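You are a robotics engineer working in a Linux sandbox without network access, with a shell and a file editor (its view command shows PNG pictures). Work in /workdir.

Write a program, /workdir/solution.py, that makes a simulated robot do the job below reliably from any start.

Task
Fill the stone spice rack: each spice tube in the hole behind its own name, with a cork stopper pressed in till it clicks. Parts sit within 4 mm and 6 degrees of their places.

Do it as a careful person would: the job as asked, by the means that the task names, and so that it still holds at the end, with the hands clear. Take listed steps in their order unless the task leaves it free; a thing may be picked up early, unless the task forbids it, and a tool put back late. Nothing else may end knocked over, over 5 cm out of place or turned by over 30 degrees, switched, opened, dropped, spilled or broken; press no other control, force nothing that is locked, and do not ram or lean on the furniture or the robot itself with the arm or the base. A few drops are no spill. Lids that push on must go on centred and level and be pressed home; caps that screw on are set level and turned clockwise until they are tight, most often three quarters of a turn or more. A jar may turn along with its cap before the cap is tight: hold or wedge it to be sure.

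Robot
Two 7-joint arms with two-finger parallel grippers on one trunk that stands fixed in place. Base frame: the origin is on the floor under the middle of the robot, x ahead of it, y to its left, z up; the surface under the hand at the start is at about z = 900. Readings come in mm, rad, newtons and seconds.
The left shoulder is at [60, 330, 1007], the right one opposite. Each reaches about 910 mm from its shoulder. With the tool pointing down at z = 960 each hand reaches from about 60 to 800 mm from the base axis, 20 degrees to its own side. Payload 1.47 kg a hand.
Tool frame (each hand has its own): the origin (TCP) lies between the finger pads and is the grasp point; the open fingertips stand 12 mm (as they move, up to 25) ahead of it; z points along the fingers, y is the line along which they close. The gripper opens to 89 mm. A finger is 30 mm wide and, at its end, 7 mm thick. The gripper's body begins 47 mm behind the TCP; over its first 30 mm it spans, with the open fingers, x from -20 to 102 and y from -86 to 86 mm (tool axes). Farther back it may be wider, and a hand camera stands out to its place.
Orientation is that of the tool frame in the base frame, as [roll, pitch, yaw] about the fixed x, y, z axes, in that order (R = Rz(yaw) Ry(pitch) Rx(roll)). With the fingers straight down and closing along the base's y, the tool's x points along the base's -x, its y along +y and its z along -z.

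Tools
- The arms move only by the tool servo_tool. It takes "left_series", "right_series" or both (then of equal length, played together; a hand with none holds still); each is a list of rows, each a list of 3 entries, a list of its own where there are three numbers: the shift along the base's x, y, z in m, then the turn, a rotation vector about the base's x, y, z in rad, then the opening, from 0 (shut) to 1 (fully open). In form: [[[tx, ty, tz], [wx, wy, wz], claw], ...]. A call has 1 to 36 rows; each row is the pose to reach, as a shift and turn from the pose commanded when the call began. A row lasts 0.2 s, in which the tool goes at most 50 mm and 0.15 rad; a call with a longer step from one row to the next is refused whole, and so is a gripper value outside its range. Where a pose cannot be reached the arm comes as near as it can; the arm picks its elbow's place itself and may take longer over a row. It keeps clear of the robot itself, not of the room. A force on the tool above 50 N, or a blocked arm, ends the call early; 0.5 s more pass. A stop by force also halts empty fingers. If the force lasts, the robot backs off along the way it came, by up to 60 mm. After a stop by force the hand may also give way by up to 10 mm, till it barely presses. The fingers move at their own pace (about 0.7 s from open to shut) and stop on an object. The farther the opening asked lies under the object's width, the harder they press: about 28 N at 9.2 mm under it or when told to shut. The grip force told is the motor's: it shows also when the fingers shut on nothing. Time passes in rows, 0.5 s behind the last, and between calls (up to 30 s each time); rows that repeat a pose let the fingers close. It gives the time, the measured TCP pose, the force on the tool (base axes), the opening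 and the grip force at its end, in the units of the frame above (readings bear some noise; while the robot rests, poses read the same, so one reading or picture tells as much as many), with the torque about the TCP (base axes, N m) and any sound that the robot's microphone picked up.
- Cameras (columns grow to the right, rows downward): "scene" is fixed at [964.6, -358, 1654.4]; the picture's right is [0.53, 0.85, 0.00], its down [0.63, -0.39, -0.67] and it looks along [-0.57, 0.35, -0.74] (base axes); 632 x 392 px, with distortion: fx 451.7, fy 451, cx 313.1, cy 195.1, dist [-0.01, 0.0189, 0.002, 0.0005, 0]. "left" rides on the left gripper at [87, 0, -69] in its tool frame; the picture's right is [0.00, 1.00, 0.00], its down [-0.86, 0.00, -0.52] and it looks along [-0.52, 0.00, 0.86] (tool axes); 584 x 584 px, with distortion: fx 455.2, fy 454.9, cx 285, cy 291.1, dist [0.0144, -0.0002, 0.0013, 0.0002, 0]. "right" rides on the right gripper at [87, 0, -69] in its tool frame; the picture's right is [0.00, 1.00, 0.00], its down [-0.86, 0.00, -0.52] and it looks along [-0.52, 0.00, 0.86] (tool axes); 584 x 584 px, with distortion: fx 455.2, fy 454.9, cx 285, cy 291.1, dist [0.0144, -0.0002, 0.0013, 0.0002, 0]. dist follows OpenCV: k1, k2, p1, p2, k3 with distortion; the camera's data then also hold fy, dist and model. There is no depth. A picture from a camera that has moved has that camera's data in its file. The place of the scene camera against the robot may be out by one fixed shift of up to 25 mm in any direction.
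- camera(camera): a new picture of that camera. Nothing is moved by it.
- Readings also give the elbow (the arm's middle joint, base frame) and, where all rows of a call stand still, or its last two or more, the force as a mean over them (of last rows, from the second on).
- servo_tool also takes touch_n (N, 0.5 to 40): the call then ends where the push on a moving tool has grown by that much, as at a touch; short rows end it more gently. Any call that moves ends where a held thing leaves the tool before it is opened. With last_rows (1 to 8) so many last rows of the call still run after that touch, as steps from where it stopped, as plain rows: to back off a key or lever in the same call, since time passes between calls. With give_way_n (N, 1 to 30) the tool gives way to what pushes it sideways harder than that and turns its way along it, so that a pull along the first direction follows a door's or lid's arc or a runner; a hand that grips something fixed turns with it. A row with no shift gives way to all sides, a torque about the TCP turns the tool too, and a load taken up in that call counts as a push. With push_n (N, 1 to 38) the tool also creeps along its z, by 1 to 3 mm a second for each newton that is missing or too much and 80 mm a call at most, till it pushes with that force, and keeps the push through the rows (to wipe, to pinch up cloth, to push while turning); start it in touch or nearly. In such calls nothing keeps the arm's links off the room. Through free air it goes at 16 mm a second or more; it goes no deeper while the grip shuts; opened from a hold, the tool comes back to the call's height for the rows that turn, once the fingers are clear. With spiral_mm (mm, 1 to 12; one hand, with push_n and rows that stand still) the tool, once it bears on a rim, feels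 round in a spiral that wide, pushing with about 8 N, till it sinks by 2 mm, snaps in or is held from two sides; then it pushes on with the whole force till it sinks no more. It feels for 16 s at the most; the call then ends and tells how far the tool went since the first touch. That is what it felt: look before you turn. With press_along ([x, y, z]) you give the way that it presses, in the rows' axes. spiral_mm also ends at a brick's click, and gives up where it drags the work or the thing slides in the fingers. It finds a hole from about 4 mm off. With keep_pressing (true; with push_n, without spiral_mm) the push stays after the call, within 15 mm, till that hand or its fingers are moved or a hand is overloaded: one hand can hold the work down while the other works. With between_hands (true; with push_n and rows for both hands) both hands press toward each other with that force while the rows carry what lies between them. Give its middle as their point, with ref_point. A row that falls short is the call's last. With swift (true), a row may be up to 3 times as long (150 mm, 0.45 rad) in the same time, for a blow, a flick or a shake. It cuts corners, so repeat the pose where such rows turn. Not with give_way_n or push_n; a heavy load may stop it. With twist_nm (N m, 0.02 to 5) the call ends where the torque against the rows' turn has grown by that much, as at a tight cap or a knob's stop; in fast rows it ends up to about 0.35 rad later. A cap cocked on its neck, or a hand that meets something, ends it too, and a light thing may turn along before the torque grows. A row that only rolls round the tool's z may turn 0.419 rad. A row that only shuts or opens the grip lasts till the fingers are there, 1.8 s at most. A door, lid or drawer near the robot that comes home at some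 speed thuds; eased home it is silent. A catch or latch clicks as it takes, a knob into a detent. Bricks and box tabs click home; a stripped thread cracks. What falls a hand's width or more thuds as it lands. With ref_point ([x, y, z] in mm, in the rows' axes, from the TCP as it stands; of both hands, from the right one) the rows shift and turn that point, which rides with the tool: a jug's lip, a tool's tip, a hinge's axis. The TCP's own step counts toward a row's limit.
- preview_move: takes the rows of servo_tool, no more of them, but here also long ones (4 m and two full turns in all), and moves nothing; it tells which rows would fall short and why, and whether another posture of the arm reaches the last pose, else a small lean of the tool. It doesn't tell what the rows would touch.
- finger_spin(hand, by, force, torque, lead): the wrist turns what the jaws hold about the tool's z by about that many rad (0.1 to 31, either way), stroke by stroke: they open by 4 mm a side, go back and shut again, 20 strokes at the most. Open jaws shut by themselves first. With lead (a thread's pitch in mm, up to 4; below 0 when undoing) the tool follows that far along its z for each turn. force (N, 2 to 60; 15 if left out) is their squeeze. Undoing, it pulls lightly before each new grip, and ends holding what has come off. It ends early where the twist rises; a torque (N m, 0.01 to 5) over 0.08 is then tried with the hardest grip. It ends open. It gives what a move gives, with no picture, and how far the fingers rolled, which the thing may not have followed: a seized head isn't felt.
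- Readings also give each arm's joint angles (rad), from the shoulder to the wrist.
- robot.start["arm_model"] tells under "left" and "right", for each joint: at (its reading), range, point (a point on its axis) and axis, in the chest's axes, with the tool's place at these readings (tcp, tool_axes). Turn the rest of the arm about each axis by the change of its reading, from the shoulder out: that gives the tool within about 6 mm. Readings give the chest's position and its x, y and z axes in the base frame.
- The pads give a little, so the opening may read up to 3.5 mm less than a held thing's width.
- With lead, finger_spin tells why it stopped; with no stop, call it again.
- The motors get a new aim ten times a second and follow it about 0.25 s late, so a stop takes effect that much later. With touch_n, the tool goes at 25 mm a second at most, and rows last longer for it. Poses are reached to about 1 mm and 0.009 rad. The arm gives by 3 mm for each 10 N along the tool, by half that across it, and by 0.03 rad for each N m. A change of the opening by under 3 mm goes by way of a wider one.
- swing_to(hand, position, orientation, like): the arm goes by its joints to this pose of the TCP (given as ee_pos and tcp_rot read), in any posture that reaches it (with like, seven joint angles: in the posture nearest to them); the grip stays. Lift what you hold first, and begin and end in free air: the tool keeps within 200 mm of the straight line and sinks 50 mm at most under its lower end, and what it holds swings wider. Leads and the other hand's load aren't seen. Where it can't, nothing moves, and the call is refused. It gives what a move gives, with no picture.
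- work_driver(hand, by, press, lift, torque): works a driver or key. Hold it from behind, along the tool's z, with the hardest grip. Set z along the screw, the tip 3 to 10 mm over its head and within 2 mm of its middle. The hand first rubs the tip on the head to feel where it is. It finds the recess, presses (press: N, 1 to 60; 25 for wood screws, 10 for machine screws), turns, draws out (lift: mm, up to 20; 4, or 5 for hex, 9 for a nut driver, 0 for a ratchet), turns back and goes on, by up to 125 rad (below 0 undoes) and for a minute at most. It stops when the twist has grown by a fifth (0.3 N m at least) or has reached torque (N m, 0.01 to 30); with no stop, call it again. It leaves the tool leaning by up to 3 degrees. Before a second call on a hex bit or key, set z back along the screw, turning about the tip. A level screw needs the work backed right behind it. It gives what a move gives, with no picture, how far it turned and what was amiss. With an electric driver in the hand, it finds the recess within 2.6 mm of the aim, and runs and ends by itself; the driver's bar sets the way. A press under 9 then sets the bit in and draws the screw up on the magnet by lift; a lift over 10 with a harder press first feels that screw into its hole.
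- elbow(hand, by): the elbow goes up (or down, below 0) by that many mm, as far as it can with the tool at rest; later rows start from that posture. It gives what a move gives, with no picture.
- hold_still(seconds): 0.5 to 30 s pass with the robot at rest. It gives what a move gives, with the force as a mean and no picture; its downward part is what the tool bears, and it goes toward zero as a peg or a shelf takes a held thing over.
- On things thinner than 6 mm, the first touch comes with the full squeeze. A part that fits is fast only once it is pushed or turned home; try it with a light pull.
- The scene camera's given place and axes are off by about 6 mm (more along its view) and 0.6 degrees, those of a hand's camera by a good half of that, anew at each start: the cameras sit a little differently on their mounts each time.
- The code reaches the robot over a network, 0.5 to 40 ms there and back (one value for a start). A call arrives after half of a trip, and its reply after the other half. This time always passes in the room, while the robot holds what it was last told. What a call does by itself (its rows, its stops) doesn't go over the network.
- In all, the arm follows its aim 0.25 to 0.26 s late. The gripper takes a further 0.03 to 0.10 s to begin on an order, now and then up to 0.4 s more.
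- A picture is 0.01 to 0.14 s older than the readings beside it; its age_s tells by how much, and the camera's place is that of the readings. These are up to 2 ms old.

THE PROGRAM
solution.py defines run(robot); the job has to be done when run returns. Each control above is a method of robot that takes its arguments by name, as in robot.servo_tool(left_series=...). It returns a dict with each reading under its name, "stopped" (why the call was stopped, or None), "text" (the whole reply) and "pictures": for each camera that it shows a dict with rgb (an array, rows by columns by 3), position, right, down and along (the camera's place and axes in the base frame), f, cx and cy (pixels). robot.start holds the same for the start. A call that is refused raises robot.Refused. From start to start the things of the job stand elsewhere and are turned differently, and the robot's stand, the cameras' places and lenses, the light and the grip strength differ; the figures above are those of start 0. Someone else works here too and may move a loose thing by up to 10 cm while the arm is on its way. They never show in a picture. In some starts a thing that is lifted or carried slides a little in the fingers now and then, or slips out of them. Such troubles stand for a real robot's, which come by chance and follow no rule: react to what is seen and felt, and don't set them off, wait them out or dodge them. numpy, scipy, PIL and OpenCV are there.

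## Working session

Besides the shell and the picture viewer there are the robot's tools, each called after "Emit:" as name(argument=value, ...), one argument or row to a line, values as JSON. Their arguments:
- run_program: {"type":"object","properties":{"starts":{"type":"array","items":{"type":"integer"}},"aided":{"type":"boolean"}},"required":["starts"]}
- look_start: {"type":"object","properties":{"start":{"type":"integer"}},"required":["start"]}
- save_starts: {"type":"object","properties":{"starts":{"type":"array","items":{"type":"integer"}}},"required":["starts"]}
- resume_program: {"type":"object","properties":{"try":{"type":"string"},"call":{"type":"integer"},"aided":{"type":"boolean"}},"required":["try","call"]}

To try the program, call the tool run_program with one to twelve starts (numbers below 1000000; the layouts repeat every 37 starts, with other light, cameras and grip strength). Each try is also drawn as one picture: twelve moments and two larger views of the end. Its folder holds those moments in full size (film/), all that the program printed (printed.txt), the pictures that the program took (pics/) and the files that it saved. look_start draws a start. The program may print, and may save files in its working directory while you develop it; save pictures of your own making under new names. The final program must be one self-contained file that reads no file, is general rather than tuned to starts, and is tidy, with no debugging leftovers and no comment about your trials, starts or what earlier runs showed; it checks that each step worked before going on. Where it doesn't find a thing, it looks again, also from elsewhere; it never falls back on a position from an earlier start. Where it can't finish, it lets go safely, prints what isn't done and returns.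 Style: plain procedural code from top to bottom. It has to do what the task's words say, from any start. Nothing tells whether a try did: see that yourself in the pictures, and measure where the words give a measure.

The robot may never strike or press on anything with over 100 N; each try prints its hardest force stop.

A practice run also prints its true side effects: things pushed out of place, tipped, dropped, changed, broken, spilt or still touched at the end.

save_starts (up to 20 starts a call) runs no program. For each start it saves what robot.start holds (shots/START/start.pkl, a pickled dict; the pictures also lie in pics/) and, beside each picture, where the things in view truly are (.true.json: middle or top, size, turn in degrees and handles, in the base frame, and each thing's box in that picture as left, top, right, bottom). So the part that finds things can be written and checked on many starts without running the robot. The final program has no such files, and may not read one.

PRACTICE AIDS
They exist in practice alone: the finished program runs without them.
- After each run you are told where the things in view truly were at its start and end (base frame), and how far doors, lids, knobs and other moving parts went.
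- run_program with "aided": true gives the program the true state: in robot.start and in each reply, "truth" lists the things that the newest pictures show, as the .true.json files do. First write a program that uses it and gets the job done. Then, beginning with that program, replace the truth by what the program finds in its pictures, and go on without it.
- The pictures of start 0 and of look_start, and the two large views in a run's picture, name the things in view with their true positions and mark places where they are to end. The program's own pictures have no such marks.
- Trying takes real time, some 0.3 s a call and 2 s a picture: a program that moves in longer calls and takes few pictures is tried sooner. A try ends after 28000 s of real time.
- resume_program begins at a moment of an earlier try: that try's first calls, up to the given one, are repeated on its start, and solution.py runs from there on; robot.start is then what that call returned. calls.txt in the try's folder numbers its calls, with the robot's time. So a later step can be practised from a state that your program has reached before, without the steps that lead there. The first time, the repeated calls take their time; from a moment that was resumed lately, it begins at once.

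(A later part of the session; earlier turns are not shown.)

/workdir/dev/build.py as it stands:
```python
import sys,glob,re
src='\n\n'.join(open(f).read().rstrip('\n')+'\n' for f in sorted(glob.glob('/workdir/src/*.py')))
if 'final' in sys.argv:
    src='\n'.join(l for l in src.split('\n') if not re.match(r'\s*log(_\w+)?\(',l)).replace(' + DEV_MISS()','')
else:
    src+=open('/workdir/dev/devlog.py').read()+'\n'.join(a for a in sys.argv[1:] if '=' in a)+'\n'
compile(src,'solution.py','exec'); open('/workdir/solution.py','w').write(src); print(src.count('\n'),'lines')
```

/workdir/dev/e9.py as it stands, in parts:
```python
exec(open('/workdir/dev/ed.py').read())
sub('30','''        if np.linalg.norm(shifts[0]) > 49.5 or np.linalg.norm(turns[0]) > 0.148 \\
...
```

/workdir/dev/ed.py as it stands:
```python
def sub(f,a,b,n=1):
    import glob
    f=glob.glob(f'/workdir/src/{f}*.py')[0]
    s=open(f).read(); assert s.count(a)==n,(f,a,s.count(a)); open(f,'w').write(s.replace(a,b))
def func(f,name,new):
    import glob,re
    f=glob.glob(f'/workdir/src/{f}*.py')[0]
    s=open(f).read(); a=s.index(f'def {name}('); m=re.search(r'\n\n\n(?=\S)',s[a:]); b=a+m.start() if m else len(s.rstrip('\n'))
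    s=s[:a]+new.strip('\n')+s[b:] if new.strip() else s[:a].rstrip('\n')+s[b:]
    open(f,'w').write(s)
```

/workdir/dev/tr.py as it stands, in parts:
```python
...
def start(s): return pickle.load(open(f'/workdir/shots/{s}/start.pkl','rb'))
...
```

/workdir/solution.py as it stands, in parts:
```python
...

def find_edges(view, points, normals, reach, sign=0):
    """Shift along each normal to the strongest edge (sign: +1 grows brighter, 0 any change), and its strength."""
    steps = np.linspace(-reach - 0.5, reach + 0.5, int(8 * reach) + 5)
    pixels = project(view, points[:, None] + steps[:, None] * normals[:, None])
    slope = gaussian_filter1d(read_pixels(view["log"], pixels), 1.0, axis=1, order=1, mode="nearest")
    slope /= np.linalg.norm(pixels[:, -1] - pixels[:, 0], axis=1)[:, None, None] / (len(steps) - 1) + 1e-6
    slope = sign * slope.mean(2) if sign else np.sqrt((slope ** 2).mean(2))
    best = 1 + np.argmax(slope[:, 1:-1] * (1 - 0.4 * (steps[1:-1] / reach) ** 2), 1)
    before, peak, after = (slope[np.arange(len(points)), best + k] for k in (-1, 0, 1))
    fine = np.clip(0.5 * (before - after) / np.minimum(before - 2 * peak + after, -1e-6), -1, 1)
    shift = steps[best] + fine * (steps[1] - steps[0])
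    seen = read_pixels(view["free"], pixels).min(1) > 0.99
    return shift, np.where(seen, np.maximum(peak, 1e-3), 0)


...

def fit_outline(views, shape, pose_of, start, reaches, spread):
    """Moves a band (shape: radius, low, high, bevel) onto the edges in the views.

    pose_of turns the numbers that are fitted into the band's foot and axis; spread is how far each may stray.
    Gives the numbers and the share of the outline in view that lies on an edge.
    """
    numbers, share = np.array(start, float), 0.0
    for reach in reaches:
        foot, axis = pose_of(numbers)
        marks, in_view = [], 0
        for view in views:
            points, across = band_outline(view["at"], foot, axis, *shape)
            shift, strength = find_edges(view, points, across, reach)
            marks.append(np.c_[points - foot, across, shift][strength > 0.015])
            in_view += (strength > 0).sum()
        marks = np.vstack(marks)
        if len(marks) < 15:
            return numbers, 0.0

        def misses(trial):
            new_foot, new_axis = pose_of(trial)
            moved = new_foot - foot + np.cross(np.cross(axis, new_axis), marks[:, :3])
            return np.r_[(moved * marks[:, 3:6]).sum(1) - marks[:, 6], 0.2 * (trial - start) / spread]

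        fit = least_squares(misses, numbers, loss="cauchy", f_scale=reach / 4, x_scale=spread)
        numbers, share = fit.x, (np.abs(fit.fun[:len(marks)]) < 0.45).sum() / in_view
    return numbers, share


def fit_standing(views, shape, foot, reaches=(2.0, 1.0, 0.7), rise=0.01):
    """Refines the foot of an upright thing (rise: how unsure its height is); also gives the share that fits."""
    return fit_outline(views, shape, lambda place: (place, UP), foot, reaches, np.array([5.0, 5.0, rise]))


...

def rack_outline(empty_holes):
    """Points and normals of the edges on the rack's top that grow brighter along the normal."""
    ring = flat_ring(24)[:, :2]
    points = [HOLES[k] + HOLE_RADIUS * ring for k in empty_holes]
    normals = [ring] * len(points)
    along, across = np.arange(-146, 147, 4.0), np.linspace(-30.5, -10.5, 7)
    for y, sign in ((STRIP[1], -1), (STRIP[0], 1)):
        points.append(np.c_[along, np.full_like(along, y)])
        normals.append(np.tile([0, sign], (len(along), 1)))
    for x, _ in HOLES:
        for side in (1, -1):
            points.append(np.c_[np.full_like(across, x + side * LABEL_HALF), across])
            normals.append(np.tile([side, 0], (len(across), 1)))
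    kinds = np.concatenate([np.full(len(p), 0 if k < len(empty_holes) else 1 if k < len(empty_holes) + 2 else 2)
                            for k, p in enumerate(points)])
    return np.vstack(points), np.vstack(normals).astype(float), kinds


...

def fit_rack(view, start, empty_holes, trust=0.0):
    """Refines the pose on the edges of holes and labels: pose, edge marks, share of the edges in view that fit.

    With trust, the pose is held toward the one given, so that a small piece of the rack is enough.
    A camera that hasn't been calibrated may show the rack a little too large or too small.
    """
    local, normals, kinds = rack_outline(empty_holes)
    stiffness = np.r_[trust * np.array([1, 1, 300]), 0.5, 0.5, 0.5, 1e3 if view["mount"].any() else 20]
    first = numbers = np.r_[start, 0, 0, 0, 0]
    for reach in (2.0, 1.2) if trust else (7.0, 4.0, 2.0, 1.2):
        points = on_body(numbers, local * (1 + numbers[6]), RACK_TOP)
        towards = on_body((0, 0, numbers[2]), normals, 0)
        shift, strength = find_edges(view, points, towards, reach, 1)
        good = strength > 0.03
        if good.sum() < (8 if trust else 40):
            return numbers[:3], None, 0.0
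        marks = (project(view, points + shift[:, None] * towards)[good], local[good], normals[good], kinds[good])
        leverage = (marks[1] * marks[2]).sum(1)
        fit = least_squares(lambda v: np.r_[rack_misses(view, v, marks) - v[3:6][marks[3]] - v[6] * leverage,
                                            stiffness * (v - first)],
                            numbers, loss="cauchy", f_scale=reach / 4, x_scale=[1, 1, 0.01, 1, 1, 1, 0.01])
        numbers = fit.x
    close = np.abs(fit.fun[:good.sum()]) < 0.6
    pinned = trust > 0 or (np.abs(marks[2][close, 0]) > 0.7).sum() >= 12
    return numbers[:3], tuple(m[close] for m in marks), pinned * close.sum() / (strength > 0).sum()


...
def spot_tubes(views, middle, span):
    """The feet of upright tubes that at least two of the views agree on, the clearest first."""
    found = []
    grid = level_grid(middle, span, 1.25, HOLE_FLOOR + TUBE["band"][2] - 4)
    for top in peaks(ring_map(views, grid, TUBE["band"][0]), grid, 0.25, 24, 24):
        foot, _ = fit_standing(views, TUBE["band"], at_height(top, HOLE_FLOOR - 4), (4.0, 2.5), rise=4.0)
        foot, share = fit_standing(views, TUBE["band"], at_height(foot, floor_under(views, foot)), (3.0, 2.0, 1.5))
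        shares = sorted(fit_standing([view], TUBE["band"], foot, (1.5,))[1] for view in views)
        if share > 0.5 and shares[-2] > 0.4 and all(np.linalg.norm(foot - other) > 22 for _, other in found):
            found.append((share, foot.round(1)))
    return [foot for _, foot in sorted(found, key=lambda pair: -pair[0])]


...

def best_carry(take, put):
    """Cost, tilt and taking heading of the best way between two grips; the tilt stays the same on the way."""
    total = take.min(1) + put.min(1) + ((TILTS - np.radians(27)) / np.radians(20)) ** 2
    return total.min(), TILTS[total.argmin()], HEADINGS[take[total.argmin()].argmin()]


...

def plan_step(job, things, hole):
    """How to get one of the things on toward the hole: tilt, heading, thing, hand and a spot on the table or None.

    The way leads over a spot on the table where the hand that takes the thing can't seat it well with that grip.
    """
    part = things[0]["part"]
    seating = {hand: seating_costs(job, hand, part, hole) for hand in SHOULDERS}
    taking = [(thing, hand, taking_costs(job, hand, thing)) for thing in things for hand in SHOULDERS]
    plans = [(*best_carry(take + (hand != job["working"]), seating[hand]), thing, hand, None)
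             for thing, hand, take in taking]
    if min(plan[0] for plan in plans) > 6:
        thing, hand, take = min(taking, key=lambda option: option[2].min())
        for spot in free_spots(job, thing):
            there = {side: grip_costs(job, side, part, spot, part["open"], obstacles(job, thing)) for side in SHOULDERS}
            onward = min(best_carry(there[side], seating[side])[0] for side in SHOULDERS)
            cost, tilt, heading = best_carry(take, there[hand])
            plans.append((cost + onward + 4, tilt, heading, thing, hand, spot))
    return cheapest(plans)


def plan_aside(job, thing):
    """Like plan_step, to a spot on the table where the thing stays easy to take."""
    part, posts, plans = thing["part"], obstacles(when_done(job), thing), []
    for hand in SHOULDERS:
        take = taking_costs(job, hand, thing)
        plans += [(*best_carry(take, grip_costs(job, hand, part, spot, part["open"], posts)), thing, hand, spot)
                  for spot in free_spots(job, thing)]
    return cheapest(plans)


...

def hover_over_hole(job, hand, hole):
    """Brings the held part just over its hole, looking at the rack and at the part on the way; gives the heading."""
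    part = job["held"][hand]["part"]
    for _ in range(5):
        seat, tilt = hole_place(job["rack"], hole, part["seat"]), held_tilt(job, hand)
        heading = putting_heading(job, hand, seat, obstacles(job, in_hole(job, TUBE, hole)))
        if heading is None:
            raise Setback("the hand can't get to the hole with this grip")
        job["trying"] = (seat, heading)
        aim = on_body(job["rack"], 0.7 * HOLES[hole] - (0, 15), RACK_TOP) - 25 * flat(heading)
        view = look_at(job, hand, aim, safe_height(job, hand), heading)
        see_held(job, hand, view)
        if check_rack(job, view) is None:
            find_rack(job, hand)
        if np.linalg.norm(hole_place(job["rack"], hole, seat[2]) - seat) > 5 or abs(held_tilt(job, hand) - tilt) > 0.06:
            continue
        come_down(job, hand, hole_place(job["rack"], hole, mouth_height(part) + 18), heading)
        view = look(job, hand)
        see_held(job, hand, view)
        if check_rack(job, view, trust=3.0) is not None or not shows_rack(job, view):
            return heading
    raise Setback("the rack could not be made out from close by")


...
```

```bash
cd /workdir && python - <<'E'
import re,glob
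def ren(f,fn,a,b):
    f=glob.glob(f'/workdir/src/{f}*.py')[0]; s=open(f).read(); i=s.index(f'def {fn}('); m=re.search(r'\n\n\n(?=\S)',s[i:]); j=i+m.start() if m else len(s)
    body=s[i:j]; parts=body.split('"""')
    parts[0::2]=[re.sub(r'(?<!["\w])'+a+r'(?!["\w])',b,p) for p in parts[0::2]]
    open(f,'w').write(s[:i]+'"""'.join(parts)+s[j:])
ren('10','find_edges','reach','width'); ren('15','fit_outline','reach','width'); ren('15','fit_outline','reaches','widths'); ren('15','fit_standing','reaches','widths'); ren('15','fit_standing','rise','leeway')
ren('20','rack_outline','empty_holes','open_holes'); ren('20','fit_rack','empty_holes','open_holes'); ren('20','fit_rack','reach','width')
ren('50','best_carry','take','picking'); ren('50','best_carry','put','placing'); ren('50','plan_step','take','picking'); ren('50','plan_aside','take','picking'); ren('60','hover_over_hole','seat','goal')
exec(open('dev/ed.py').read())
sub('15','(rise: how unsure','(leeway: how unsure'); sub('40','rise=4.0','leeway=4.0')
E
python dev/build.py final && awk 'length>120' solution.py; grep -n "rise=\|reaches=\|reach=\|empty_holes=" solution.py; diff <(cat /tmp/src_025/{10,15,20}*) <(cat src/{10,15,20}*) | grep '^>' ; grep -n "def hover_over_hole" -A24 solution.py; grep -n "picking" solution.py
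```

```text
1900 lines
> def find_edges(view, points, normals, width, sign=0):
>     steps = np.linspace(-width - 0.5, width + 0.5, int(8 * width) + 5)
>     best = 1 + np.argmax(slope[:, 1:-1] * (1 - 0.4 * (steps[1:-1] / width) ** 2), 1)
> def fit_outline(views, shape, pose_of, start, widths, spread):
>     for width in widths:
>             shift, strength = find_edges(view, points, across, width)
>         fit = least_squares(misses, numbers, loss="cauchy", f_scale=width / 4, x_scale=spread)
> def fit_standing(views, shape, foot, widths=(2.0, 1.0, 0.7), leeway=0.01):
>     """Refines the foot of an upright thing (leeway: how unsure its height is); also gives the share that fits."""
>     return fit_outline(views, shape, lambda place: (place, UP), foot, widths, np.array([5.0, 5.0, leeway]))
> def rack_outline(open_holes):
>     points = [HOLES[k] + HOLE_RADIUS * ring for k in open_holes]
>     kinds = np.concatenate([np.full(len(p), 0 if k < len(open_holes) else 1 if k < len(open_holes) + 2 else 2)
> def fit_rack(view, start, open_holes, trust=0.0):
>     local, normals, kinds = rack_outline(open_holes)
>     for width in (2.0, 1.2) if trust else (7.0, 4.0, 2.0, 1.2):
>         shift, strength = find_edges(view, points, towards, width, 1)
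>                             numbers, loss="cauchy", f_scale=width / 4, x_scale=[1, 1, 0.01, 1, 1, 1, 0.01])
1621:def hover_over_hole(job, hand, hole):
1622-    """Brings the held part just over its hole, looking at the rack and at the part on the way; gives the heading."""
1623-    part = job["held"][hand]["part"]
1624-    for _ in range(5):
1625-        goal, tilt = hole_place(job["rack"], hole, part["seat"]), held_tilt(job, hand)
1626-        heading = putting_heading(job, hand, goal, obstacles(job, in_hole(job, TUBE, hole)))
1627-        if heading is None:
1628-            raise Setback("the hand can't get to the hole with this grip")
1629-        job["trying"] = (goal, heading)
1630-        aim = on_body(job["rack"], 0.7 * HOLES[hole] - (0, 15), RACK_TOP) - 25 * flat(heading)
1631-        view = look_at(job, hand, aim, safe_height(job, hand), heading)
1632-        see_held(job, hand, view)
1633-        if check_rack(job, view) is None:
1634-            find_rack(job, hand)
1635-        if np.linalg.norm(hole_place(job["rack"], hole, goal[2]) - goal) > 5 or abs(held_tilt(job, hand) - tilt) > 0.06:
1636-            continue
1637-        come_down(job, hand, hole_place(job["rack"], hole, mouth_height(part) + 18), heading)
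1638-        view = look(job, hand)
1639-        see_held(job, hand, view)
1640-        if check_rack(job, view, trust=3.0) is not None or not shows_rack(job, view):
1641-            return heading
1642-    raise Setback("the rack could not be made out from close by")
1643-
1644-
1645-def mouth_height(part):
1353:def best_carry(picking, placing):
1355:    total = picking.min(1) + placing.min(1) + ((TILTS - np.radians(27)) / np.radians(20)) ** 2
1356:    return total.min(), TILTS[total.argmin()], HEADINGS[picking[total.argmin()].argmin()]
1455:    plans = [(*best_carry(picking + (hand != job["working"]), seating[hand]), thing, hand, None)
1456:             for thing, hand, picking in taking]
1458:        thing, hand, picking = min(taking, key=lambda option: option[2].min())
1462:            cost, tilt, heading = best_carry(picking, there[hand])
1471:        picking = taking_costs(job, hand, thing)
1472:        plans += [(*best_carry(picking, grip_costs(job, hand, part, spot, part["open"], posts)), thing, hand, spot)
```

```bash
cd /workdir && rm -rf /tmp/src_028 && cp -r src /tmp/src_028 && cp solution.py /tmp/final_028.py
```

```text
(no output)
```

Emit:
run_program(
  starts=[1000,1001,1002,1003,1004,1005,1006,1007,1008,1009,1010,1011],
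)

```text
start 1000: the program ran to its end; ended at 723 s after 620 calls; force stops 0; side effects: none; picture: runs/028_start1000/film.png
truly, at the start (base frame, mm): stone spice rack middle [625.0, 15.0, 919.0], turned 32.0 degrees; cinnamon tube middle [528.0, 356.0, 963.0], turned -91.0 degrees; cloves tube middle [589.0, 357.0, 963.0], turned -66.0 degrees; star anise tube middle [508.0, 400.0, 963.0], turned -41.0 degrees; cardamom tube middle [550.0, 445.0, 963.0], turned -91.0 degrees; orange peel tube middle [548.0, 312.0, 963.0], turned -66.0 degrees; allspice tube middle [569.0, 401.0, 963.0], turned -41.0 degrees; ginger tube middle [609.0, 313.0, 963.0], turned -91.0 degrees; cork stopper middle [533.0, -198.0, 913.0], turned -75.0 degrees; cork stopper middle [474.0, -262.0, 913.0], turned 169.0 degrees; cork stopper middle [526.0, -264.0, 913.0], turned -88.0 degrees; cork stopper middle [600.0, -179.0, 913.0], turned -15.0 degrees; cork stopper middle [578.0, -285.0, 913.0], turned -83.0 degrees; cork stopper middle [726.0, -150.0, 913.0], turned -129.0 degrees; cork stopper middle [699.0, -295.0, 913.0], turned -64.0 degrees
truly, at the end (base frame, mm): stone spice rack middle [625.0, 15.0, 919.0], turned 32.0 degrees; cinnamon tube middle [510.0, -42.0, 963.0], turned -75.0 degrees; cloves tube middle [544.0, -18.0, 963.0], turned -38.0 degrees; star anise tube middle [580.0, 5.0, 963.0], turned -29.0 degrees; cardamom tube middle [617.0, 27.0, 963.0], turned -91.0 degrees; orange peel tube middle [655.0, 51.0, 963.0], turned -133.0 degrees; allspice tube middle [690.0, 73.0, 963.0], turned 15.0 degrees; ginger tube middle [727.0, 97.0, 963.0], turned 141.0 degrees; cork stopper middle [690.0, 73.0, 1019.0], turned -16.0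 degrees; cork stopper middle [617.0, 27.0, 1019.0], turned -167.0 degrees; cork stopper middle [580.0, 5.0, 1019.0], turned -65.0 degrees; cork stopper middle [727.0, 97.0, 1019.0], turned 33.0 degrees; cork stopper middle [544.0, -18.0, 1019.0], turned -55.0 degrees; cork stopper middle [510.0, -42.0, 1019.0], turned -110.0 degrees; cork stopper middle [655.0, 51.0, 1019.0], turned 24.0 degrees; tube carrier middle [554.0, 368.0, 915.0], turned -66.0 degrees
The rack is filled and corked.

start 1001: the program ran to its end; ended at 833 s after 687 calls; force stops 0; side effects: none; picture: runs/028_start1001/film.png
truly, at the start (base frame, mm): stone spice rack middle [652.0, -58.0, 919.0], turned -42.0 degrees; cinnamon tube middle [633.0, 216.0, 963.0], turned -96.0 degrees; cloves tube middle [693.0, 212.0, 963.0], turned -71.0 degrees; star anise tube middle [617.0, 262.0, 963.0], turned -46.0 degrees; cardamom tube middle [662.0, 302.0, 963.0], turned -96.0 degrees; orange peel tube middle [648.0, 171.0, 963.0], turned -71.0 degrees; allspice tube middle [678.0, 257.0, 963.0], turned -46.0 degrees; ginger tube middle [709.0, 166.0, 963.0], turned -96.0 degrees; cork stopper middle [586.0, -254.0, 913.0], turned -58.0 degrees; cork stopper middle [485.0, -259.0, 913.0], turned 107.0 degrees; cork stopper middle [509.0, -443.0, 913.0], turned -88.0 degrees; cork stopper middle [545.0, -327.0, 913.0], turned -113.0 degrees; cork stopper middle [471.0, -390.0, 913.0], turned -98.0 degrees; cork stopper middle [744.0, -287.0, 913.0], turned 12.0 degrees; cork stopper middle [679.0, -246.0, 913.0], turned -97.0 degrees; tube carrier middle [659.0, 225.0, 915.0], turned -71.0 degrees
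truly, at the end (base frame, mm): stone spice rack middle [652.0, -58.0, 919.0], turned -42.0 degrees; cinnamon tube middle [565.0, 39.0, 963.0], turned -120.0 degrees; cloves tube middle [598.0, 11.0, 963.0], turned -91.0 degrees; star anise tube middle [631.0, -18.0, 963.0], turned -30.0 degrees; cardamom tube middle [661.0, -47.0, 963.0], turned -148.0 degrees; orange peel tube middle [693.0, -77.0, 963.0], turned 177.0 degrees; allspice tube middle [726.0, -104.0, 963.0], turned -30.0 degrees; ginger tube middle [758.0, -134.0, 963.0], turned -111.0 degrees; cork stopper middle [598.0, 11.0, 1019.0], turned -90.0 degrees; cork stopper middle [661.0, -47.0, 1019.0], turned 76.0 degrees; cork stopper middle [758.0, -134.0, 1019.0], turned -89.0 degrees; cork stopper middle [631.0, -18.0, 1019.0], turned -141.0 degrees; cork stopper middle [565.0, 39.0, 1019.0], turned -114.0 degrees; cork stopper middle [726.0, -104.0, 1019.0], turned -8.0 degrees; cork stopper middle [693.0, -77.0, 1019.0], turned -124.0 degrees; tube carrier middle [659.0, 225.0, 915.0], turned -71.0 degrees
The rack is filled and corked.

start 1002: the program ran to its end; ended at 700 s after 618 calls; force stops 0; side effects: none; picture: runs/028_start1002/film.png
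truly, at the start (base frame, mm): stone spice rack middle [619.0, 90.0, 919.0], turned 14.0 degrees; cinnamon tube middle [505.0, 407.0, 963.0], turned -124.0 degrees; cloves tube middle [557.0, 374.0, 963.0], turned -99.0 degrees; star anise tube middle [513.0, 454.0, 963.0], turned -74.0 degrees; cardamom tube middle [572.0, 469.0, 963.0], turned -124.0 degrees; orange peel tube middle [498.0, 359.0, 963.0], turned -99.0 degrees; allspice tube middle [564.0, 422.0, 963.0], turned -74.0 degrees; ginger tube middle [549.0, 327.0, 963.0], turned -124.0 degrees; cork stopper middle [478.0, -68.0, 913.0], turned -102.0 degrees; cork stopper middle [557.0, -67.0, 913.0], turned -82.0 degrees; cork stopper middle [498.0, -184.0, 913.0], turned -121.0 degrees; cork stopper middle [587.0, -121.0, 913.0], turned -80.0 degrees; cork stopper middle [700.0, -216.0, 913.0], turned -80.0 degrees; cork stopper middle [717.0, -119.0, 913.0], turned -123.0 degrees; cork stopper middle [615.0, -211.0, 913.0], turned -61.0 degrees
truly, at the end (base frame, mm): stone spice rack middle [619.0, 90.0, 919.0], turned 14.0 degrees; cinnamon tube middle [490.0, 72.0, 963.0], turned -132.0 degrees; cloves tube middle [531.0, 82.0, 963.0], turned -87.0 degrees; star anise tube middle [573.0, 93.0, 963.0], turned -150.0 degrees; cardamom tube middle [616.0, 104.0, 963.0], turned -144.0 degrees; orange peel tube middle [658.0, 115.0, 963.0], turned -156.0 degrees; allspice tube middle [699.0, 125.0, 963.0], turned -134.0 degrees; ginger tube middle [740.0, 135.0, 963.0], turned 140.0 degrees; cork stopper middle [616.0, 104.0, 1019.0], turned -66.0 degrees; cork stopper middle [699.0, 125.0, 1019.0], turned -46.0 degrees; cork stopper middle [740.0, 135.0, 1019.0], turned -77.0 degrees; cork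 stopper middle [658.0, 115.0, 1019.0], turned -43.0 degrees; cork stopper middle [490.0, 72.0, 1019.0], turned -43.0 degrees; cork stopper middle [531.0, 82.0, 1019.0], turned -103.0 degrees; cork stopper middle [573.0, 93.0, 1019.0], turned -22.0 degrees; tube carrier middle [533.0, 402.0, 915.0], turned -99.0 degrees
The rack is filled and corked.

start 1003: the program ran to its end; ended at 759 s after 653 calls; force stops 0; side effects: none; picture: runs/028_start1003/film.png
truly, at the start (base frame, mm): stone spice rack middle [546.0, -72.0, 919.0], turned 18.0 degrees; cinnamon tube middle [414.0, 125.0, 963.0], turned -113.0 degrees; cloves tube middle [471.0, 102.0, 963.0], turned -88.0 degrees; star anise tube middle [413.0, 173.0, 963.0], turned -63.0 degrees; cardamom tube middle [468.0, 198.0, 963.0], turned -113.0 degrees; orange peel tube middle [416.0, 77.0, 963.0], turned -88.0 degrees; allspice tube middle [470.0, 150.0, 963.0], turned -63.0 degrees; ginger tube middle [473.0, 55.0, 963.0], turned -113.0 degrees; cork stopper middle [415.0, -336.0, 913.0], turned -36.0 degrees; cork stopper middle [490.0, -293.0, 913.0], turned -63.0 degrees; cork stopper middle [463.0, -499.0, 913.0], turned -65.0 degrees; cork stopper middle [408.0, -283.0, 913.0], turned -92.0 degrees; cork stopper middle [373.0, -430.0, 913.0], turned -64.0 degrees; cork stopper middle [574.0, -333.0, 913.0], turned -115.0 degrees; cork stopper middle [453.0, -401.0, 913.0], turned -111.0 degrees; tube carrier middle [442.0, 126.0, 915.0], turned -88.0 degrees
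truly, at the end (base frame, mm): stone spice rack middle [546.0, -72.0, 919.0], turned 18.0 degrees; cinnamon tube middle [420.0, -99.0, 963.0], turned -133.0 degrees; cloves tube middle [460.0, -85.0, 963.0], turned -40.0 degrees; star anise tube middle [501.0, -72.0, 963.0], turned -4.0 degrees; cardamom tube middle [541.0, -60.0, 963.0], turned -105.0 degrees; orange peel tube middle [583.0, -45.0, 963.0], turned -123.0 degrees; allspice tube middle [624.0, -33.0, 963.0], turned -107.0 degrees; ginger tube middle [665.0, -18.0, 963.0], turned -177.0 degrees; cork stopper middle [501.0, -72.0, 1019.0], turned 42.0 degrees; cork stopper middle [665.0, -18.0, 1019.0], turned -43.0 degrees; cork stopper middle [583.0, -45.0, 1019.0], turned -8.0 degrees; cork stopper middle [460.0, -85.0, 1019.0], turned -26.0 degrees; cork stopper middle [420.0, -99.0, 1019.0], turned 47.0 degrees; cork stopper middle [624.0, -33.0, 1019.0], turned -88.0 degrees; cork stopper middle [541.0, -60.0, 1019.0], turned -71.0 degrees; steel stock pot middle [670.0, -603.0, 976.0], turned 0.0 degrees
The rack is filled and corked.

start 1004: the program ran to its end; ended at 819 s after 709 calls; force stops 0; side effects: none; picture: runs/028_start1004/film.png
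truly, at the start (base frame, mm): stone spice rack middle [631.0, 27.0, 919.0], turned -108.0 degrees; cinnamon tube middle [582.0, 377.0, 963.0], turned -132.0 degrees; cloves tube middle [628.0, 338.0, 963.0], turned -107.0 degrees; star anise tube middle [595.0, 423.0, 963.0], turned -82.0 degrees; cardamom tube middle [656.0, 430.0, 963.0], turned -132.0 degrees; orange peel tube middle [568.0, 331.0, 963.0], turned -107.0 degrees; allspice tube middle [642.0, 384.0, 963.0], turned -82.0 degrees; ginger tube middle [615.0, 292.0, 963.0], turned -132.0 degrees; cork stopper middle [421.0, -149.0, 913.0], turned -120.0 degrees; cork stopper middle [419.0, -286.0, 913.0], turned -163.0 degrees; cork stopper middle [520.0, -356.0, 913.0], turned -82.0 degrees; cork stopper middle [527.0, -222.0, 913.0], turned -62.0 degrees; cork stopper middle [675.0, -289.0, 913.0], turned -102.0 degrees; cork stopper middle [486.0, -46.0, 913.0], turned -92.0 degrees; cork stopper middle [637.0, -232.0, 913.0], turned -124.0 degrees
truly, at the end (base frame, mm): stone spice rack middle [630.0, 27.0, 919.0], turned -108.0 degrees; cinnamon tube middle [684.0, 146.0, 963.0], turned 136.0 degrees; cloves tube middle [671.0, 104.0, 963.0], turned 174.0 degrees; star anise tube middle [656.0, 64.0, 963.0], turned 123.0 degrees; cardamom tube middle [643.0, 23.0, 963.0], turned 120.0 degrees; orange peel tube middle [630.0, -17.0, 963.0], turned 112.0 degrees; allspice tube middle [616.0, -58.0, 963.0], turned 151.0 degrees; ginger tube middle [603.0, -101.0, 963.0], turned 116.0 degrees; cork stopper middle [643.0, 23.0, 1019.0], turned -76.0 degrees; cork stopper middle [630.0, -17.0, 1019.0], turned -88.0 degrees; cork stopper middle [616.0, -58.0, 1019.0], turned -5.0 degrees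; cork stopper middle [671.0, 104.0, 1019.0], turned -18.0 degrees; cork stopper middle [603.0, -101.0, 1019.0], turned -19.0 degrees; cork stopper middle [684.0, 146.0, 1019.0], turned -120.0 degrees; cork stopper middle [656.0, 64.0, 1019.0], turned -72.0 degrees; tube carrier middle [609.0, 369.0, 915.0], turned -106.0 degrees
The rack is filled and corked.

start 1005: the program ran to its end; ended at 795 s after 668 calls; force stops 0; side effects: none; picture: runs/028_start1005/film.png
truly, at the start (base frame, mm): stone spice rack middle [595.0, -76.0, 919.0], turned -138.0 degrees; cinnamon tube middle [590.0, 224.0, 963.0], turned -111.0 degrees; cloves tube middle [648.0, 204.0, 963.0], turned -86.0 degrees; star anise tube middle [587.0, 272.0, 963.0], turned -61.0 degrees; cardamom tube middle [641.0, 299.0, 963.0], turned -111.0 degrees; orange peel tube middle [594.0, 176.0, 963.0], turned -86.0 degrees; allspice tube middle [645.0, 251.0, 963.0], turned -61.0 degrees; ginger tube middle [651.0, 156.0, 963.0], turned -111.0 degrees; cork stopper middle [416.0, -173.0, 913.0], turned -97.0 degrees; cork stopper middle [422.0, -263.0, 913.0], turned -105.0 degrees; cork stopper middle [477.0, -401.0, 913.0], turned -81.0 degrees; cork stopper middle [545.0, -249.0, 913.0], turned -80.0 degrees; cork stopper middle [449.0, -314.0, 913.0], turned -9.0 degrees; cork stopper middle [637.0, -274.0, 913.0], turned -78.0 degrees; cork stopper middle [508.0, -329.0, 913.0], turned -89.0 degrees; tube carrier middle [618.0, 226.0, 915.0], turned -86.0 degrees
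truly, at the end (base frame, mm): stone spice rack middle [595.0, -76.0, 919.0], turned -138.0 degrees; cinnamon tube middle [700.0, -1.0, 963.0], turned -82.0 degrees; cloves tube middle [669.0, -30.0, 963.0], turned 22.0 degrees; star anise tube middle [636.0, -59.0, 963.0], turned -30.0 degrees; cardamom tube middle [605.0, -87.0, 963.0], turned -34.0 degrees; orange peel tube middle [573.0, -117.0, 963.0], turned -50.0 degrees; allspice tube middle [541.0, -144.0, 963.0], turned -30.0 degrees; ginger tube middle [510.0, -174.0, 963.0], turned -118.0 degrees; cork stopper middle [510.0, -174.0, 1019.0], turned -169.0 degrees; cork stopper middle [541.0, -144.0, 1019.0], turned -60.0 degrees; cork stopper middle [669.0, -30.0, 1019.0], turned -45.0 degrees; cork stopper middle [605.0, -87.0, 1019.0], turned -88.0 degrees; cork stopper middle [573.0, -117.0, 1019.0], turned -2.0 degrees; cork stopper middle [700.0, -1.0, 1019.0], turned -56.0 degrees; cork stopper middle [636.0, -59.0, 1019.0], turned -73.0 degrees; tube carrier middle [619.0, 225.0, 915.0], turned -86.0 degrees
Setback: the right hand was held up on its way
The rack is filled and corked.

start 1006: the program ran to its end; ended at 771 s after 665 calls; force stops 0; side effects: none; picture: runs/028_start1006/film.png
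truly, at the start (base frame, mm): stone spice rack middle [635.0, -4.0, 919.0], turned -82.0 degrees; cinnamon tube middle [573.0, 313.0, 963.0], turned -143.0 degrees; cloves tube middle [612.0, 266.0, 963.0], turned -118.0 degrees; star anise tube middle [595.0, 355.0, 963.0], turned -93.0 degrees; cardamom tube middle [656.0, 351.0, 963.0], turned -143.0 degrees; orange peel tube middle [551.0, 270.0, 963.0], turned -118.0 degrees; allspice tube middle [634.0, 308.0, 963.0], turned -93.0 degrees; ginger tube middle [590.0, 223.0, 963.0], turned -143.0 degrees; cork stopper middle [536.0, -103.0, 913.0], turned -103.0 degrees; cork stopper middle [436.0, -279.0, 913.0], turned -71.0 degrees; cork stopper middle [451.0, -385.0, 913.0], turned -82.0 degrees; cork stopper middle [526.0, -288.0, 913.0], turned -7.0 degrees; cork stopper middle [552.0, -347.0, 913.0], turned 73.0 degrees; cork stopper middle [683.0, -257.0, 913.0], turned -125.0 degrees; cork stopper middle [684.0, -311.0, 913.0], turned -92.0 degrees
truly, at the end (base frame, mm): stone spice rack middle [635.0, -4.0, 919.0], turned -82.0 degrees; cinnamon tube middle [632.0, 126.0, 963.0], turned -158.0 degrees; cloves tube middle [637.0, 83.0, 963.0], turned 167.0 degrees; star anise tube middle [644.0, 41.0, 963.0], turned 139.0 degrees; cardamom tube middle [649.0, -2.0, 963.0], turned 146.0 degrees; orange peel tube middle [656.0, -46.0, 963.0], turned 135.0 degrees; allspice tube middle [661.0, -87.0, 963.0], turned 104.0 degrees; ginger tube middle [667.0, -131.0, 963.0], turned 121.0 degrees; cork stopper middle [632.0, 126.0, 1019.0], turned -117.0 degrees; cork stopper middle [656.0, -46.0, 1019.0], turned 37.0 degrees; cork stopper middle [649.0, -2.0, 1019.0], turned -26.0 degrees; cork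 stopper middle [644.0, 41.0, 1019.0], turned 66.0 degrees; cork stopper middle [637.0, 83.0, 1019.0], turned 150.0 degrees; cork stopper middle [661.0, -87.0, 1019.0], turned -1.0 degrees; cork stopper middle [667.0, -131.0, 1019.0], turned 3.0 degrees; tube carrier middle [598.0, 300.0, 915.0], turned -118.0 degrees
The rack is filled and corked.

start 1007: the program ran to its end; ended at 774 s after 651 calls; force stops 0; side effects: none; picture: runs/028_start1007/film.png
truly, at the start (base frame, mm): stone spice rack middle [713.0, -72.0, 919.0], turned -2.0 degrees; cinnamon tube middle [513.0, 82.0, 963.0], turned -116.0 degrees; cloves tube middle [569.0, 58.0, 963.0], turned -91.0 degrees; star anise tube middle [514.0, 130.0, 963.0], turned -66.0 degrees; cardamom tube middle [570.0, 154.0, 963.0], turned -116.0 degrees; orange peel tube middle [513.0, 34.0, 963.0], turned -91.0 degrees; allspice tube middle [569.0, 106.0, 963.0], turned -66.0 degrees; ginger tube middle [568.0, 10.0, 963.0], turned -116.0 degrees; cork stopper middle [494.0, -258.0, 913.0], turned -56.0 degrees; cork stopper middle [525.0, -357.0, 913.0], turned 1.0 degrees; cork stopper middle [474.0, -462.0, 913.0], turned -69.0 degrees; cork stopper middle [570.0, -229.0, 913.0], turned -68.0 degrees; cork stopper middle [558.0, -420.0, 913.0], turned -62.0 degrees; cork stopper middle [580.0, -354.0, 913.0], turned -45.0 degrees; cork stopper middle [736.0, -275.0, 913.0], turned -111.0 degrees; tube carrier middle [541.0, 82.0, 915.0], turned -91.0 degrees
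truly, at the end (base frame, mm): stone spice rack middle [713.0, -72.0, 919.0], turned -2.0 degrees; cinnamon tube middle [584.0, -54.0, 963.0], turned -156.0 degrees; cloves tube middle [627.0, -54.0, 963.0], turned -83.0 degrees; star anise tube middle [670.0, -57.0, 963.0], turned -147.0 degrees; cardamom tube middle [714.0, -57.0, 963.0], turned -152.0 degrees; orange peel tube middle [758.0, -59.0, 963.0], turned -153.0 degrees; allspice tube middle [799.0, -61.0, 963.0], turned -5.0 degrees; ginger tube middle [843.0, -63.0, 963.0], turned -173.0 degrees; cork stopper middle [627.0, -54.0, 1019.0], turned -48.0 degrees; cork stopper middle [584.0, -54.0, 1019.0], turned 18.0 degrees; cork stopper middle [670.0, -57.0, 1019.0], turned -38.0 degrees; cork stopper middle [799.0, -61.0, 1019.0], turned -64.0 degrees; cork stopper middle [758.0, -59.0, 1019.0], turned -35.0 degrees; cork stopper middle [714.0, -57.0, 1019.0], turned -22.0 degrees; cork stopper middle [843.0, -63.0, 1019.0], turned -99.0 degrees; tube carrier middle [541.0, 82.0, 915.0], turned -91.0 degrees
The rack is filled and corked.

start 1008: the program ran to its end; ended at 732 s after 666 calls; force stops 0; side effects: none; picture: runs/028_start1008/film.png
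truly, at the start (base frame, mm): stone spice rack middle [532.0, 34.0, 919.0], turned 42.0 degrees; cinnamon tube middle [480.0, 314.0, 963.0], turned -110.0 degrees; cloves tube middle [538.0, 295.0, 963.0], turned -85.0 degrees; star anise tube middle [476.0, 362.0, 963.0], turned -60.0 degrees; cardamom tube middle [530.0, 391.0, 963.0], turned -110.0 degrees; orange peel tube middle [484.0, 267.0, 963.0], turned -85.0 degrees; allspice tube middle [534.0, 343.0, 963.0], turned -60.0 degrees; ginger tube middle [542.0, 248.0, 963.0], turned -110.0 degrees; cork stopper middle [421.0, -157.0, 913.0], turned -110.0 degrees; cork stopper middle [397.0, -212.0, 913.0], turned -88.0 degrees; cork stopper middle [458.0, -343.0, 913.0], turned -59.0 degrees; cork stopper middle [487.0, -180.0, 913.0], turned -120.0 degrees; cork stopper middle [484.0, -245.0, 913.0], turned -100.0 degrees; cork stopper middle [669.0, -164.0, 913.0], turned -78.0 degrees; cork stopper middle [588.0, -278.0, 913.0], turned -58.0 degrees; tube carrier middle [508.0, 317.0, 915.0], turned -85.0 degrees
truly, at the end (base frame, mm): stone spice rack middle [532.0, 34.0, 919.0], turned 42.0 degrees; cinnamon tube middle [427.0, -42.0, 963.0], turned -81.0 degrees; cloves tube middle [459.0, -15.0, 963.0], turned -37.0 degrees; star anise tube middle [491.0, 14.0, 963.0], turned -44.0 degrees; cardamom tube middle [523.0, 43.0, 963.0], turned -90.0 degrees; orange peel tube middle [555.0, 72.0, 963.0], turned -125.0 degrees; allspice tube middle [586.0, 102.0, 963.0], turned 28.0 degrees; ginger tube middle [618.0, 130.0, 963.0], turned -67.0 degrees; cork stopper middle [459.0, -15.0, 1019.0], turned -48.0 degrees; cork stopper middle [427.0, -42.0, 1019.0], turned 0.0 degrees; cork stopper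 middle [555.0, 72.0, 1019.0], turned -43.0 degrees; cork stopper middle [618.0, 130.0, 1019.0], turned -56.0 degrees; cork stopper middle [523.0, 43.0, 1019.0], turned -72.0 degrees; cork stopper middle [491.0, 14.0, 1019.0], turned -54.0 degrees; cork stopper middle [586.0, 102.0, 1019.0], turned -10.0 degrees; tube carrier middle [508.0, 317.0, 915.0], turned -85.0 degrees
The rack is filled and corked.

start 1009: the program ran to its end; ended at 695 s after 590 calls; force stops 0; side effects: none; picture: runs/028_start1009/film.png
truly, at the start (base frame, mm): stone spice rack middle [623.0, -51.0, 919.0], turned 177.0 degrees; cinnamon tube middle [648.0, 231.0, 963.0], turned -113.0 degrees; cloves tube middle [705.0, 209.0, 963.0], turned -88.0 degrees; star anise tube middle [647.0, 279.0, 963.0], turned -63.0 degrees; cardamom tube middle [702.0, 305.0, 963.0], turned -113.0 degrees; orange peel tube middle [650.0, 183.0, 963.0], turned -88.0 degrees; allspice tube middle [704.0, 257.0, 963.0], turned -63.0 degrees; ginger tube middle [706.0, 161.0, 963.0], turned -113.0 degrees; cork stopper middle [528.0, -205.0, 913.0], turned -73.0 degrees; cork stopper middle [586.0, -289.0, 913.0], turned 23.0 degrees; cork stopper middle [481.0, -413.0, 913.0], turned -91.0 degrees; cork stopper middle [700.0, -298.0, 913.0], turned -16.0 degrees; cork stopper middle [725.0, -425.0, 913.0], turned -67.0 degrees; cork stopper middle [652.0, -234.0, 913.0], turned -111.0 degrees; cork stopper middle [648.0, -310.0, 913.0], turned 168.0 degrees
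truly, at the end (base frame, mm): stone spice rack middle [623.0, -51.0, 919.0], turned 177.0 degrees; cinnamon tube middle [751.0, -71.0, 963.0], turned -129.0 degrees; cloves tube middle [707.0, -71.0, 963.0], turned -16.0 degrees; star anise tube middle [666.0, -67.0, 963.0], turned -75.0 degrees; cardamom tube middle [624.0, -66.0, 963.0], turned -65.0 degrees; orange peel tube middle [580.0, -64.0, 963.0], turned -93.0 degrees; allspice tube middle [536.0, -62.0, 963.0], turned -75.0 degrees; ginger tube middle [494.0, -57.0, 963.0], turned -102.0 degrees; cork stopper middle [751.0, -71.0, 1019.0], turned -46.0 degrees; cork stopper middle [536.0, -62.0, 1019.0], turned 35.0 degrees; cork stopper middle [580.0, -64.0, 1019.0], turned -66.0 degrees; cork stopper middle [666.0, -67.0, 1019.0], turned -3.0 degrees; cork stopper middle [494.0, -57.0, 1019.0], turned -31.0 degrees; cork stopper middle [624.0, -66.0, 1019.0], turned -108.0 degrees; cork stopper middle [707.0, -71.0, 1019.0], turned 180.0 degrees; tube carrier middle [676.0, 232.0, 915.0], turned -88.0 degrees
The rack is filled and corked.

start 1010: the program ran to its end; ended at 1426 s after 1221 calls; force stops 0; side effects: none; picture: runs/028_start1010/film.png
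truly, at the start (base frame, mm): stone spice rack middle [619.0, -35.0, 919.0], turned -15.0 degrees; cinnamon tube middle [464.0, 269.0, 963.0], turned -133.0 degrees; cloves tube middle [510.0, 229.0, 963.0], turned -108.0 degrees; star anise tube middle [479.0, 315.0, 963.0], turned -83.0 degrees; cardamom tube middle [539.0, 320.0, 963.0], turned -133.0 degrees; orange peel tube middle [449.0, 223.0, 963.0], turned -108.0 degrees; allspice tube middle [525.0, 275.0, 963.0], turned -83.0 degrees; ginger tube middle [495.0, 183.0, 963.0], turned -133.0 degrees; cork stopper middle [456.0, -154.0, 913.0], turned -101.0 degrees; cork stopper middle [425.0, -303.0, 913.0], turned -68.0 degrees; cork stopper middle [485.0, -375.0, 913.0], turned -74.0 degrees; cork stopper middle [484.0, -256.0, 913.0], turned -80.0 degrees; cork stopper middle [551.0, -351.0, 913.0], turned -96.0 degrees; cork stopper middle [557.0, -231.0, 913.0], turned -57.0 degrees; cork stopper middle [627.0, -318.0, 913.0], turned 122.0 degrees; tube carrier middle [491.0, 260.0, 915.0], turned -108.0 degrees
truly, at the end (base frame, mm): stone spice rack middle [619.0, -35.0, 919.0], turned -15.0 degrees; cinnamon tube middle [497.0, 13.0, 963.0], turned -150.0 degrees; cloves tube middle [540.0, 3.0, 963.0], turned -120.0 degrees; star anise tube middle [580.0, -10.0, 963.0], turned -174.0 degrees; cardamom tube middle [622.0, -22.0, 963.0], turned -148.0 degrees; orange peel tube middle [663.0, -33.0, 963.0], turned -179.0 degrees; allspice tube middle [704.0, -45.0, 963.0], turned -163.0 degrees; ginger tube middle [746.0, -56.0, 963.0], turned 137.0 degrees; cork stopper middle [746.0, -56.0, 1019.0], turned -79.0 degrees; cork stopper middle [590.0, 101.0, 913.0], turned 11.0 degrees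; cork stopper middle [622.0, -22.0, 1019.0], turned -66.0 degrees; cork stopper middle [663.0, -33.0, 1019.0], turned -47.0 degrees; cork stopper middle [488.0, -121.0, 913.0], turned -89.0 degrees; cork stopper middle [704.0, -45.0, 1019.0], turned -38.0 degrees; cork stopper middle [627.0, -318.0, 913.0], turned 122.0 degrees; tube carrier middle [490.0, 259.0, 915.0], turned -108.0 degrees
Setback: the right hand was held up on its way
Setback: the left hand was held up on its way
Setback: the right hand was held up on its way
Setback: the right hand was held up on its way
Setback: the left hand was held up on its way
Setback: the right hand was held up on its way
Not done: the cinnamon tube is not corked; the cloves tube is not corked; the star anise tube is not corked; the cardamom tube is not corked

start 1011: the program ran to its end; ended at 955 s after 756 calls; force stops 0; side effects: none; picture: runs/028_start1011/film.png
truly, at the start (base frame, mm): stone spice rack middle [572.0, -7.0, 919.0], turned -174.0 degrees; cinnamon tube middle [519.0, 157.0, 963.0], turned -87.0 degrees; cloves tube middle [579.0, 163.0, 963.0], turned -62.0 degrees; star anise tube middle [496.0, 200.0, 963.0], turned -37.0 degrees; cardamom tube middle [534.0, 247.0, 963.0], turned -87.0 degrees; orange peel tube middle [541.0, 115.0, 963.0], turned -62.0 degrees; allspice tube middle [557.0, 205.0, 963.0], turned -37.0 degrees; ginger tube middle [602.0, 120.0, 963.0], turned -87.0 degrees; cork stopper middle [491.0, -127.0, 913.0], turned -124.0 degrees; cork stopper middle [504.0, -192.0, 913.0], turned -86.0 degrees; cork stopper middle [433.0, -270.0, 913.0], turned -111.0 degrees; cork stopper middle [584.0, -169.0, 913.0], turned -81.0 degrees; cork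 stopper middle [470.0, -356.0, 913.0], turned -97.0 degrees; cork stopper middle [691.0, -158.0, 913.0], turned -117.0 degrees; cork stopper middle [721.0, -266.0, 913.0], turned -88.0 degrees
truly, at the end (base frame, mm): stone spice rack middle [572.0, -7.0, 919.0], turned -174.0 degrees; cinnamon tube middle [701.0, -7.0, 963.0], turned -83.0 degrees; cloves tube middle [659.0, -11.0, 963.0], turned -2.0 degrees; star anise tube middle [617.0, -16.0, 963.0], turned -29.0 degrees; cardamom tube middle [574.0, -22.0, 963.0], turned -50.0 degrees; orange peel tube middle [531.0, -26.0, 963.0], turned -49.0 degrees; allspice tube middle [489.0, -30.0, 963.0], turned -28.0 degrees; ginger tube middle [444.0, -35.0, 963.0], turned -60.0 degrees; cork stopper middle [659.0, -11.0, 1019.0], turned -127.0 degrees; cork stopper middle [701.0, -7.0, 1019.0], turned -61.0 degrees; cork stopper middle [444.0, -35.0, 1019.0], turned -87.0 degrees; cork stopper middle [617.0, -16.0, 1019.0], turned -78.0 degrees; cork stopper middle [489.0, -30.0, 1019.0], turned 153.0 degrees; cork stopper middle [531.0, -26.0, 1019.0], turned -105.0 degrees; cork stopper middle [574.0, -22.0, 1019.0], turned -79.0 degrees; tube carrier middle [543.0, 171.0, 915.0], turned -62.0 degrees
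Setback: a part slipped out of the fingers
Setback: a part slipped out of the fingers
The rack is filled and corked.
```

```bash
cd /workdir; ls runs/028_start1010 runs/028_start1010/film | head -40; ls runs/028_start1010/pics | wc -l; cat runs/028_start1010/printed.txt; sed -n 1,5p runs/028_start1010/calls.txt; grep -c . runs/028_start1010/calls.txt
```

```text
runs/028_start1010:
calls.txt
film
film.png
pics
printed.txt
solution.py

runs/028_start1010/film:
00_0s.png
01_44s.png
02_79s.png
03_129s.png
04_223s.png
05_348s.png
06_480s.png
07_662s.png
08_814s.png
09_1004s.png
10_1177s.png
11_1426s.png
340
Setback: the right hand was held up on its way
Setback: the left hand was held up on its way
Setback: the right hand was held up on its way
Setback: the right hand was held up on its way
Setback: the left hand was held up on its way
Setback: the right hand was held up on its way
Not done: the cinnamon tube is not corked; the cloves tube is not corked; the star anise tube is not corked; the cardamom tube is not corked
1 3.3 s swing_to
2 6.6 s swing_to
3 8.3 s servo_tool
4 9.3 s servo_tool
5 10.3 s servo_tool
1221
```

View /workdir/runs/028_start1010/film.png

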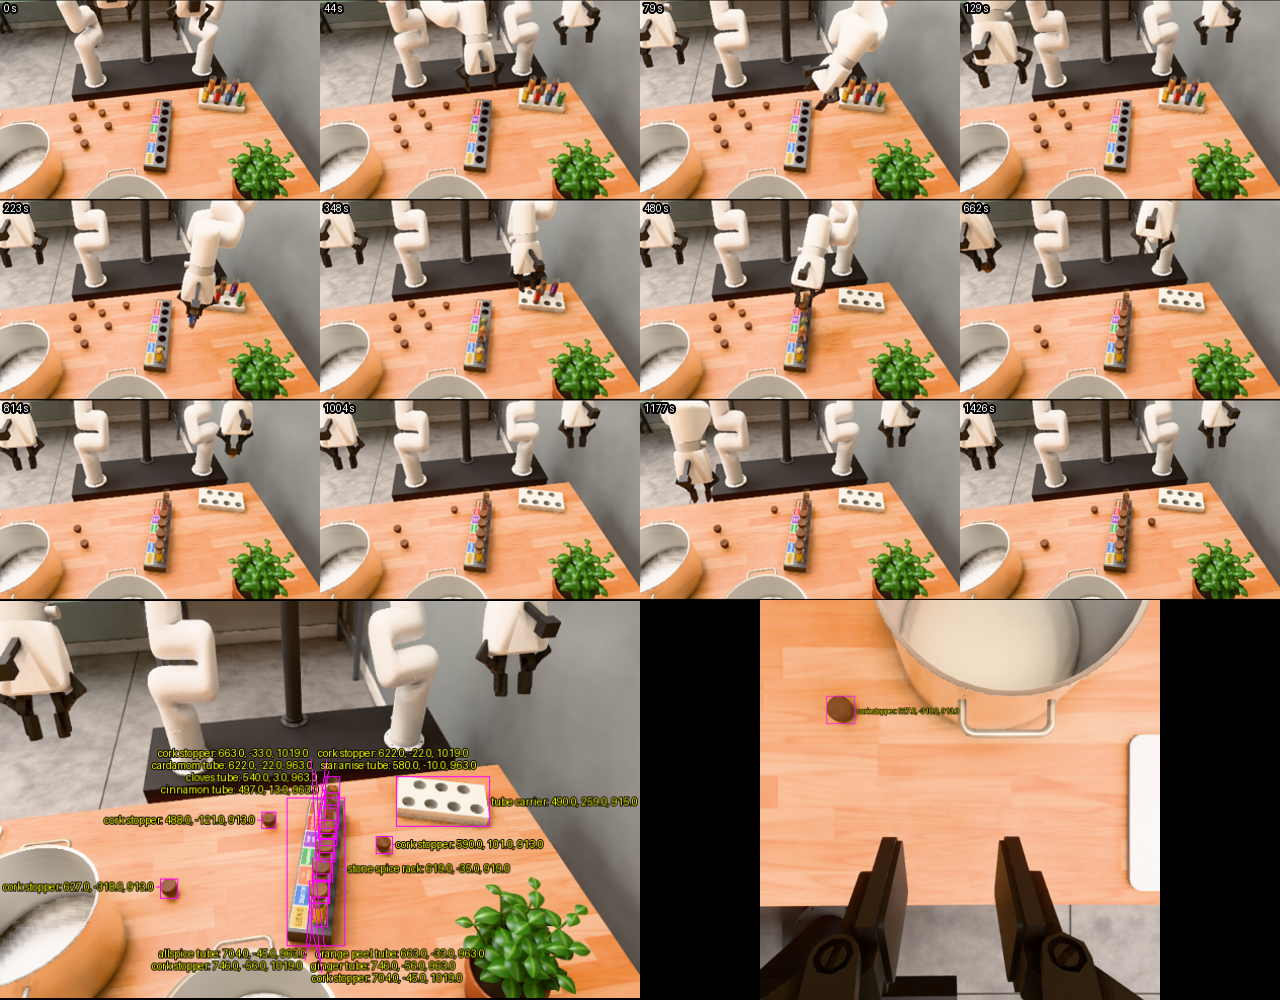

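```bash
cd /workdir && ls runs/028_start1010/pics | head -6; cat runs/028_start1010/pics/050_*.json | head -c 600; echo; python - <<'E'
import glob,json,os
for f in sorted(glob.glob('/workdir/runs/028_start1010/pics/*.json'),key=lambda f:int(os.path.basename(f).split('_')[0]))[66:104]:
    j=json.load(open(f)); print(os.path.basename(f),[round(x) for x in j['position']],end=' | ')
E
```

```text
000_left.json
000_left.png
000_right.json
000_right.png
000_scene.json
000_scene.png

461_left.json [576, -254, 1189] | 464_left.json [577, -255, 1092] | 467_left.json [574, -253, 1038] | 472_left.json [653, -43, 1193] | 475_left.json [729, -58, 1176] | 484_left.json [723, 28, 1194] | 492_left.json [499, -282, 1188] | 494_left.json [496, -284, 1092] | 497_left.json [500, -282, 1039] | 503_left.json [626, -36, 1195] | 506_left.json [690, -48, 1174] | 515_left.json [682, 38, 1195] | 526_right.json [527, -378, 1184] | 529_right.json [529, -377, 1089] | 532_right.json [529, -380, 1035] | 544_right.json [618, -40, 1189] | 547_right.json [667, -18, 1171] | 555_right.json [605, -93, 1195] | 563_right.json [475, -327, 1179] | 566_right.json [476, -326, 1084] | 570_right.json [475, -327, 1027] | 582_right.json [647, -37, 1185] | 585_right.json [678, -20, 1163] | 602_left.json [619, -34, 1346] | 619_right.json [541, -95, 1088] | 633_right.json [601, -290, 1345] | 638_right.json [472, -270, 1344] | 643_right.json [601, -60, 1344] | 651_right.json [701, -331, 1345] | 658_right.json [480, -431, 1345] | 667_right.json [482, -60, 1344] | 681_left.json [560, 170, 1344] | 686_left.json [619, -34, 1345] | 691_left.json [492, -119, 1196] | 695_left.json [553, -184, 1213] | 698_left.json [520, -151, 1186] | 700_left.json [520, -152, 1090] | 703_left.json [519, -151, 1035] | cat: 'runs/028_start1010/pics/050_*.json':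 No such file or directory
```

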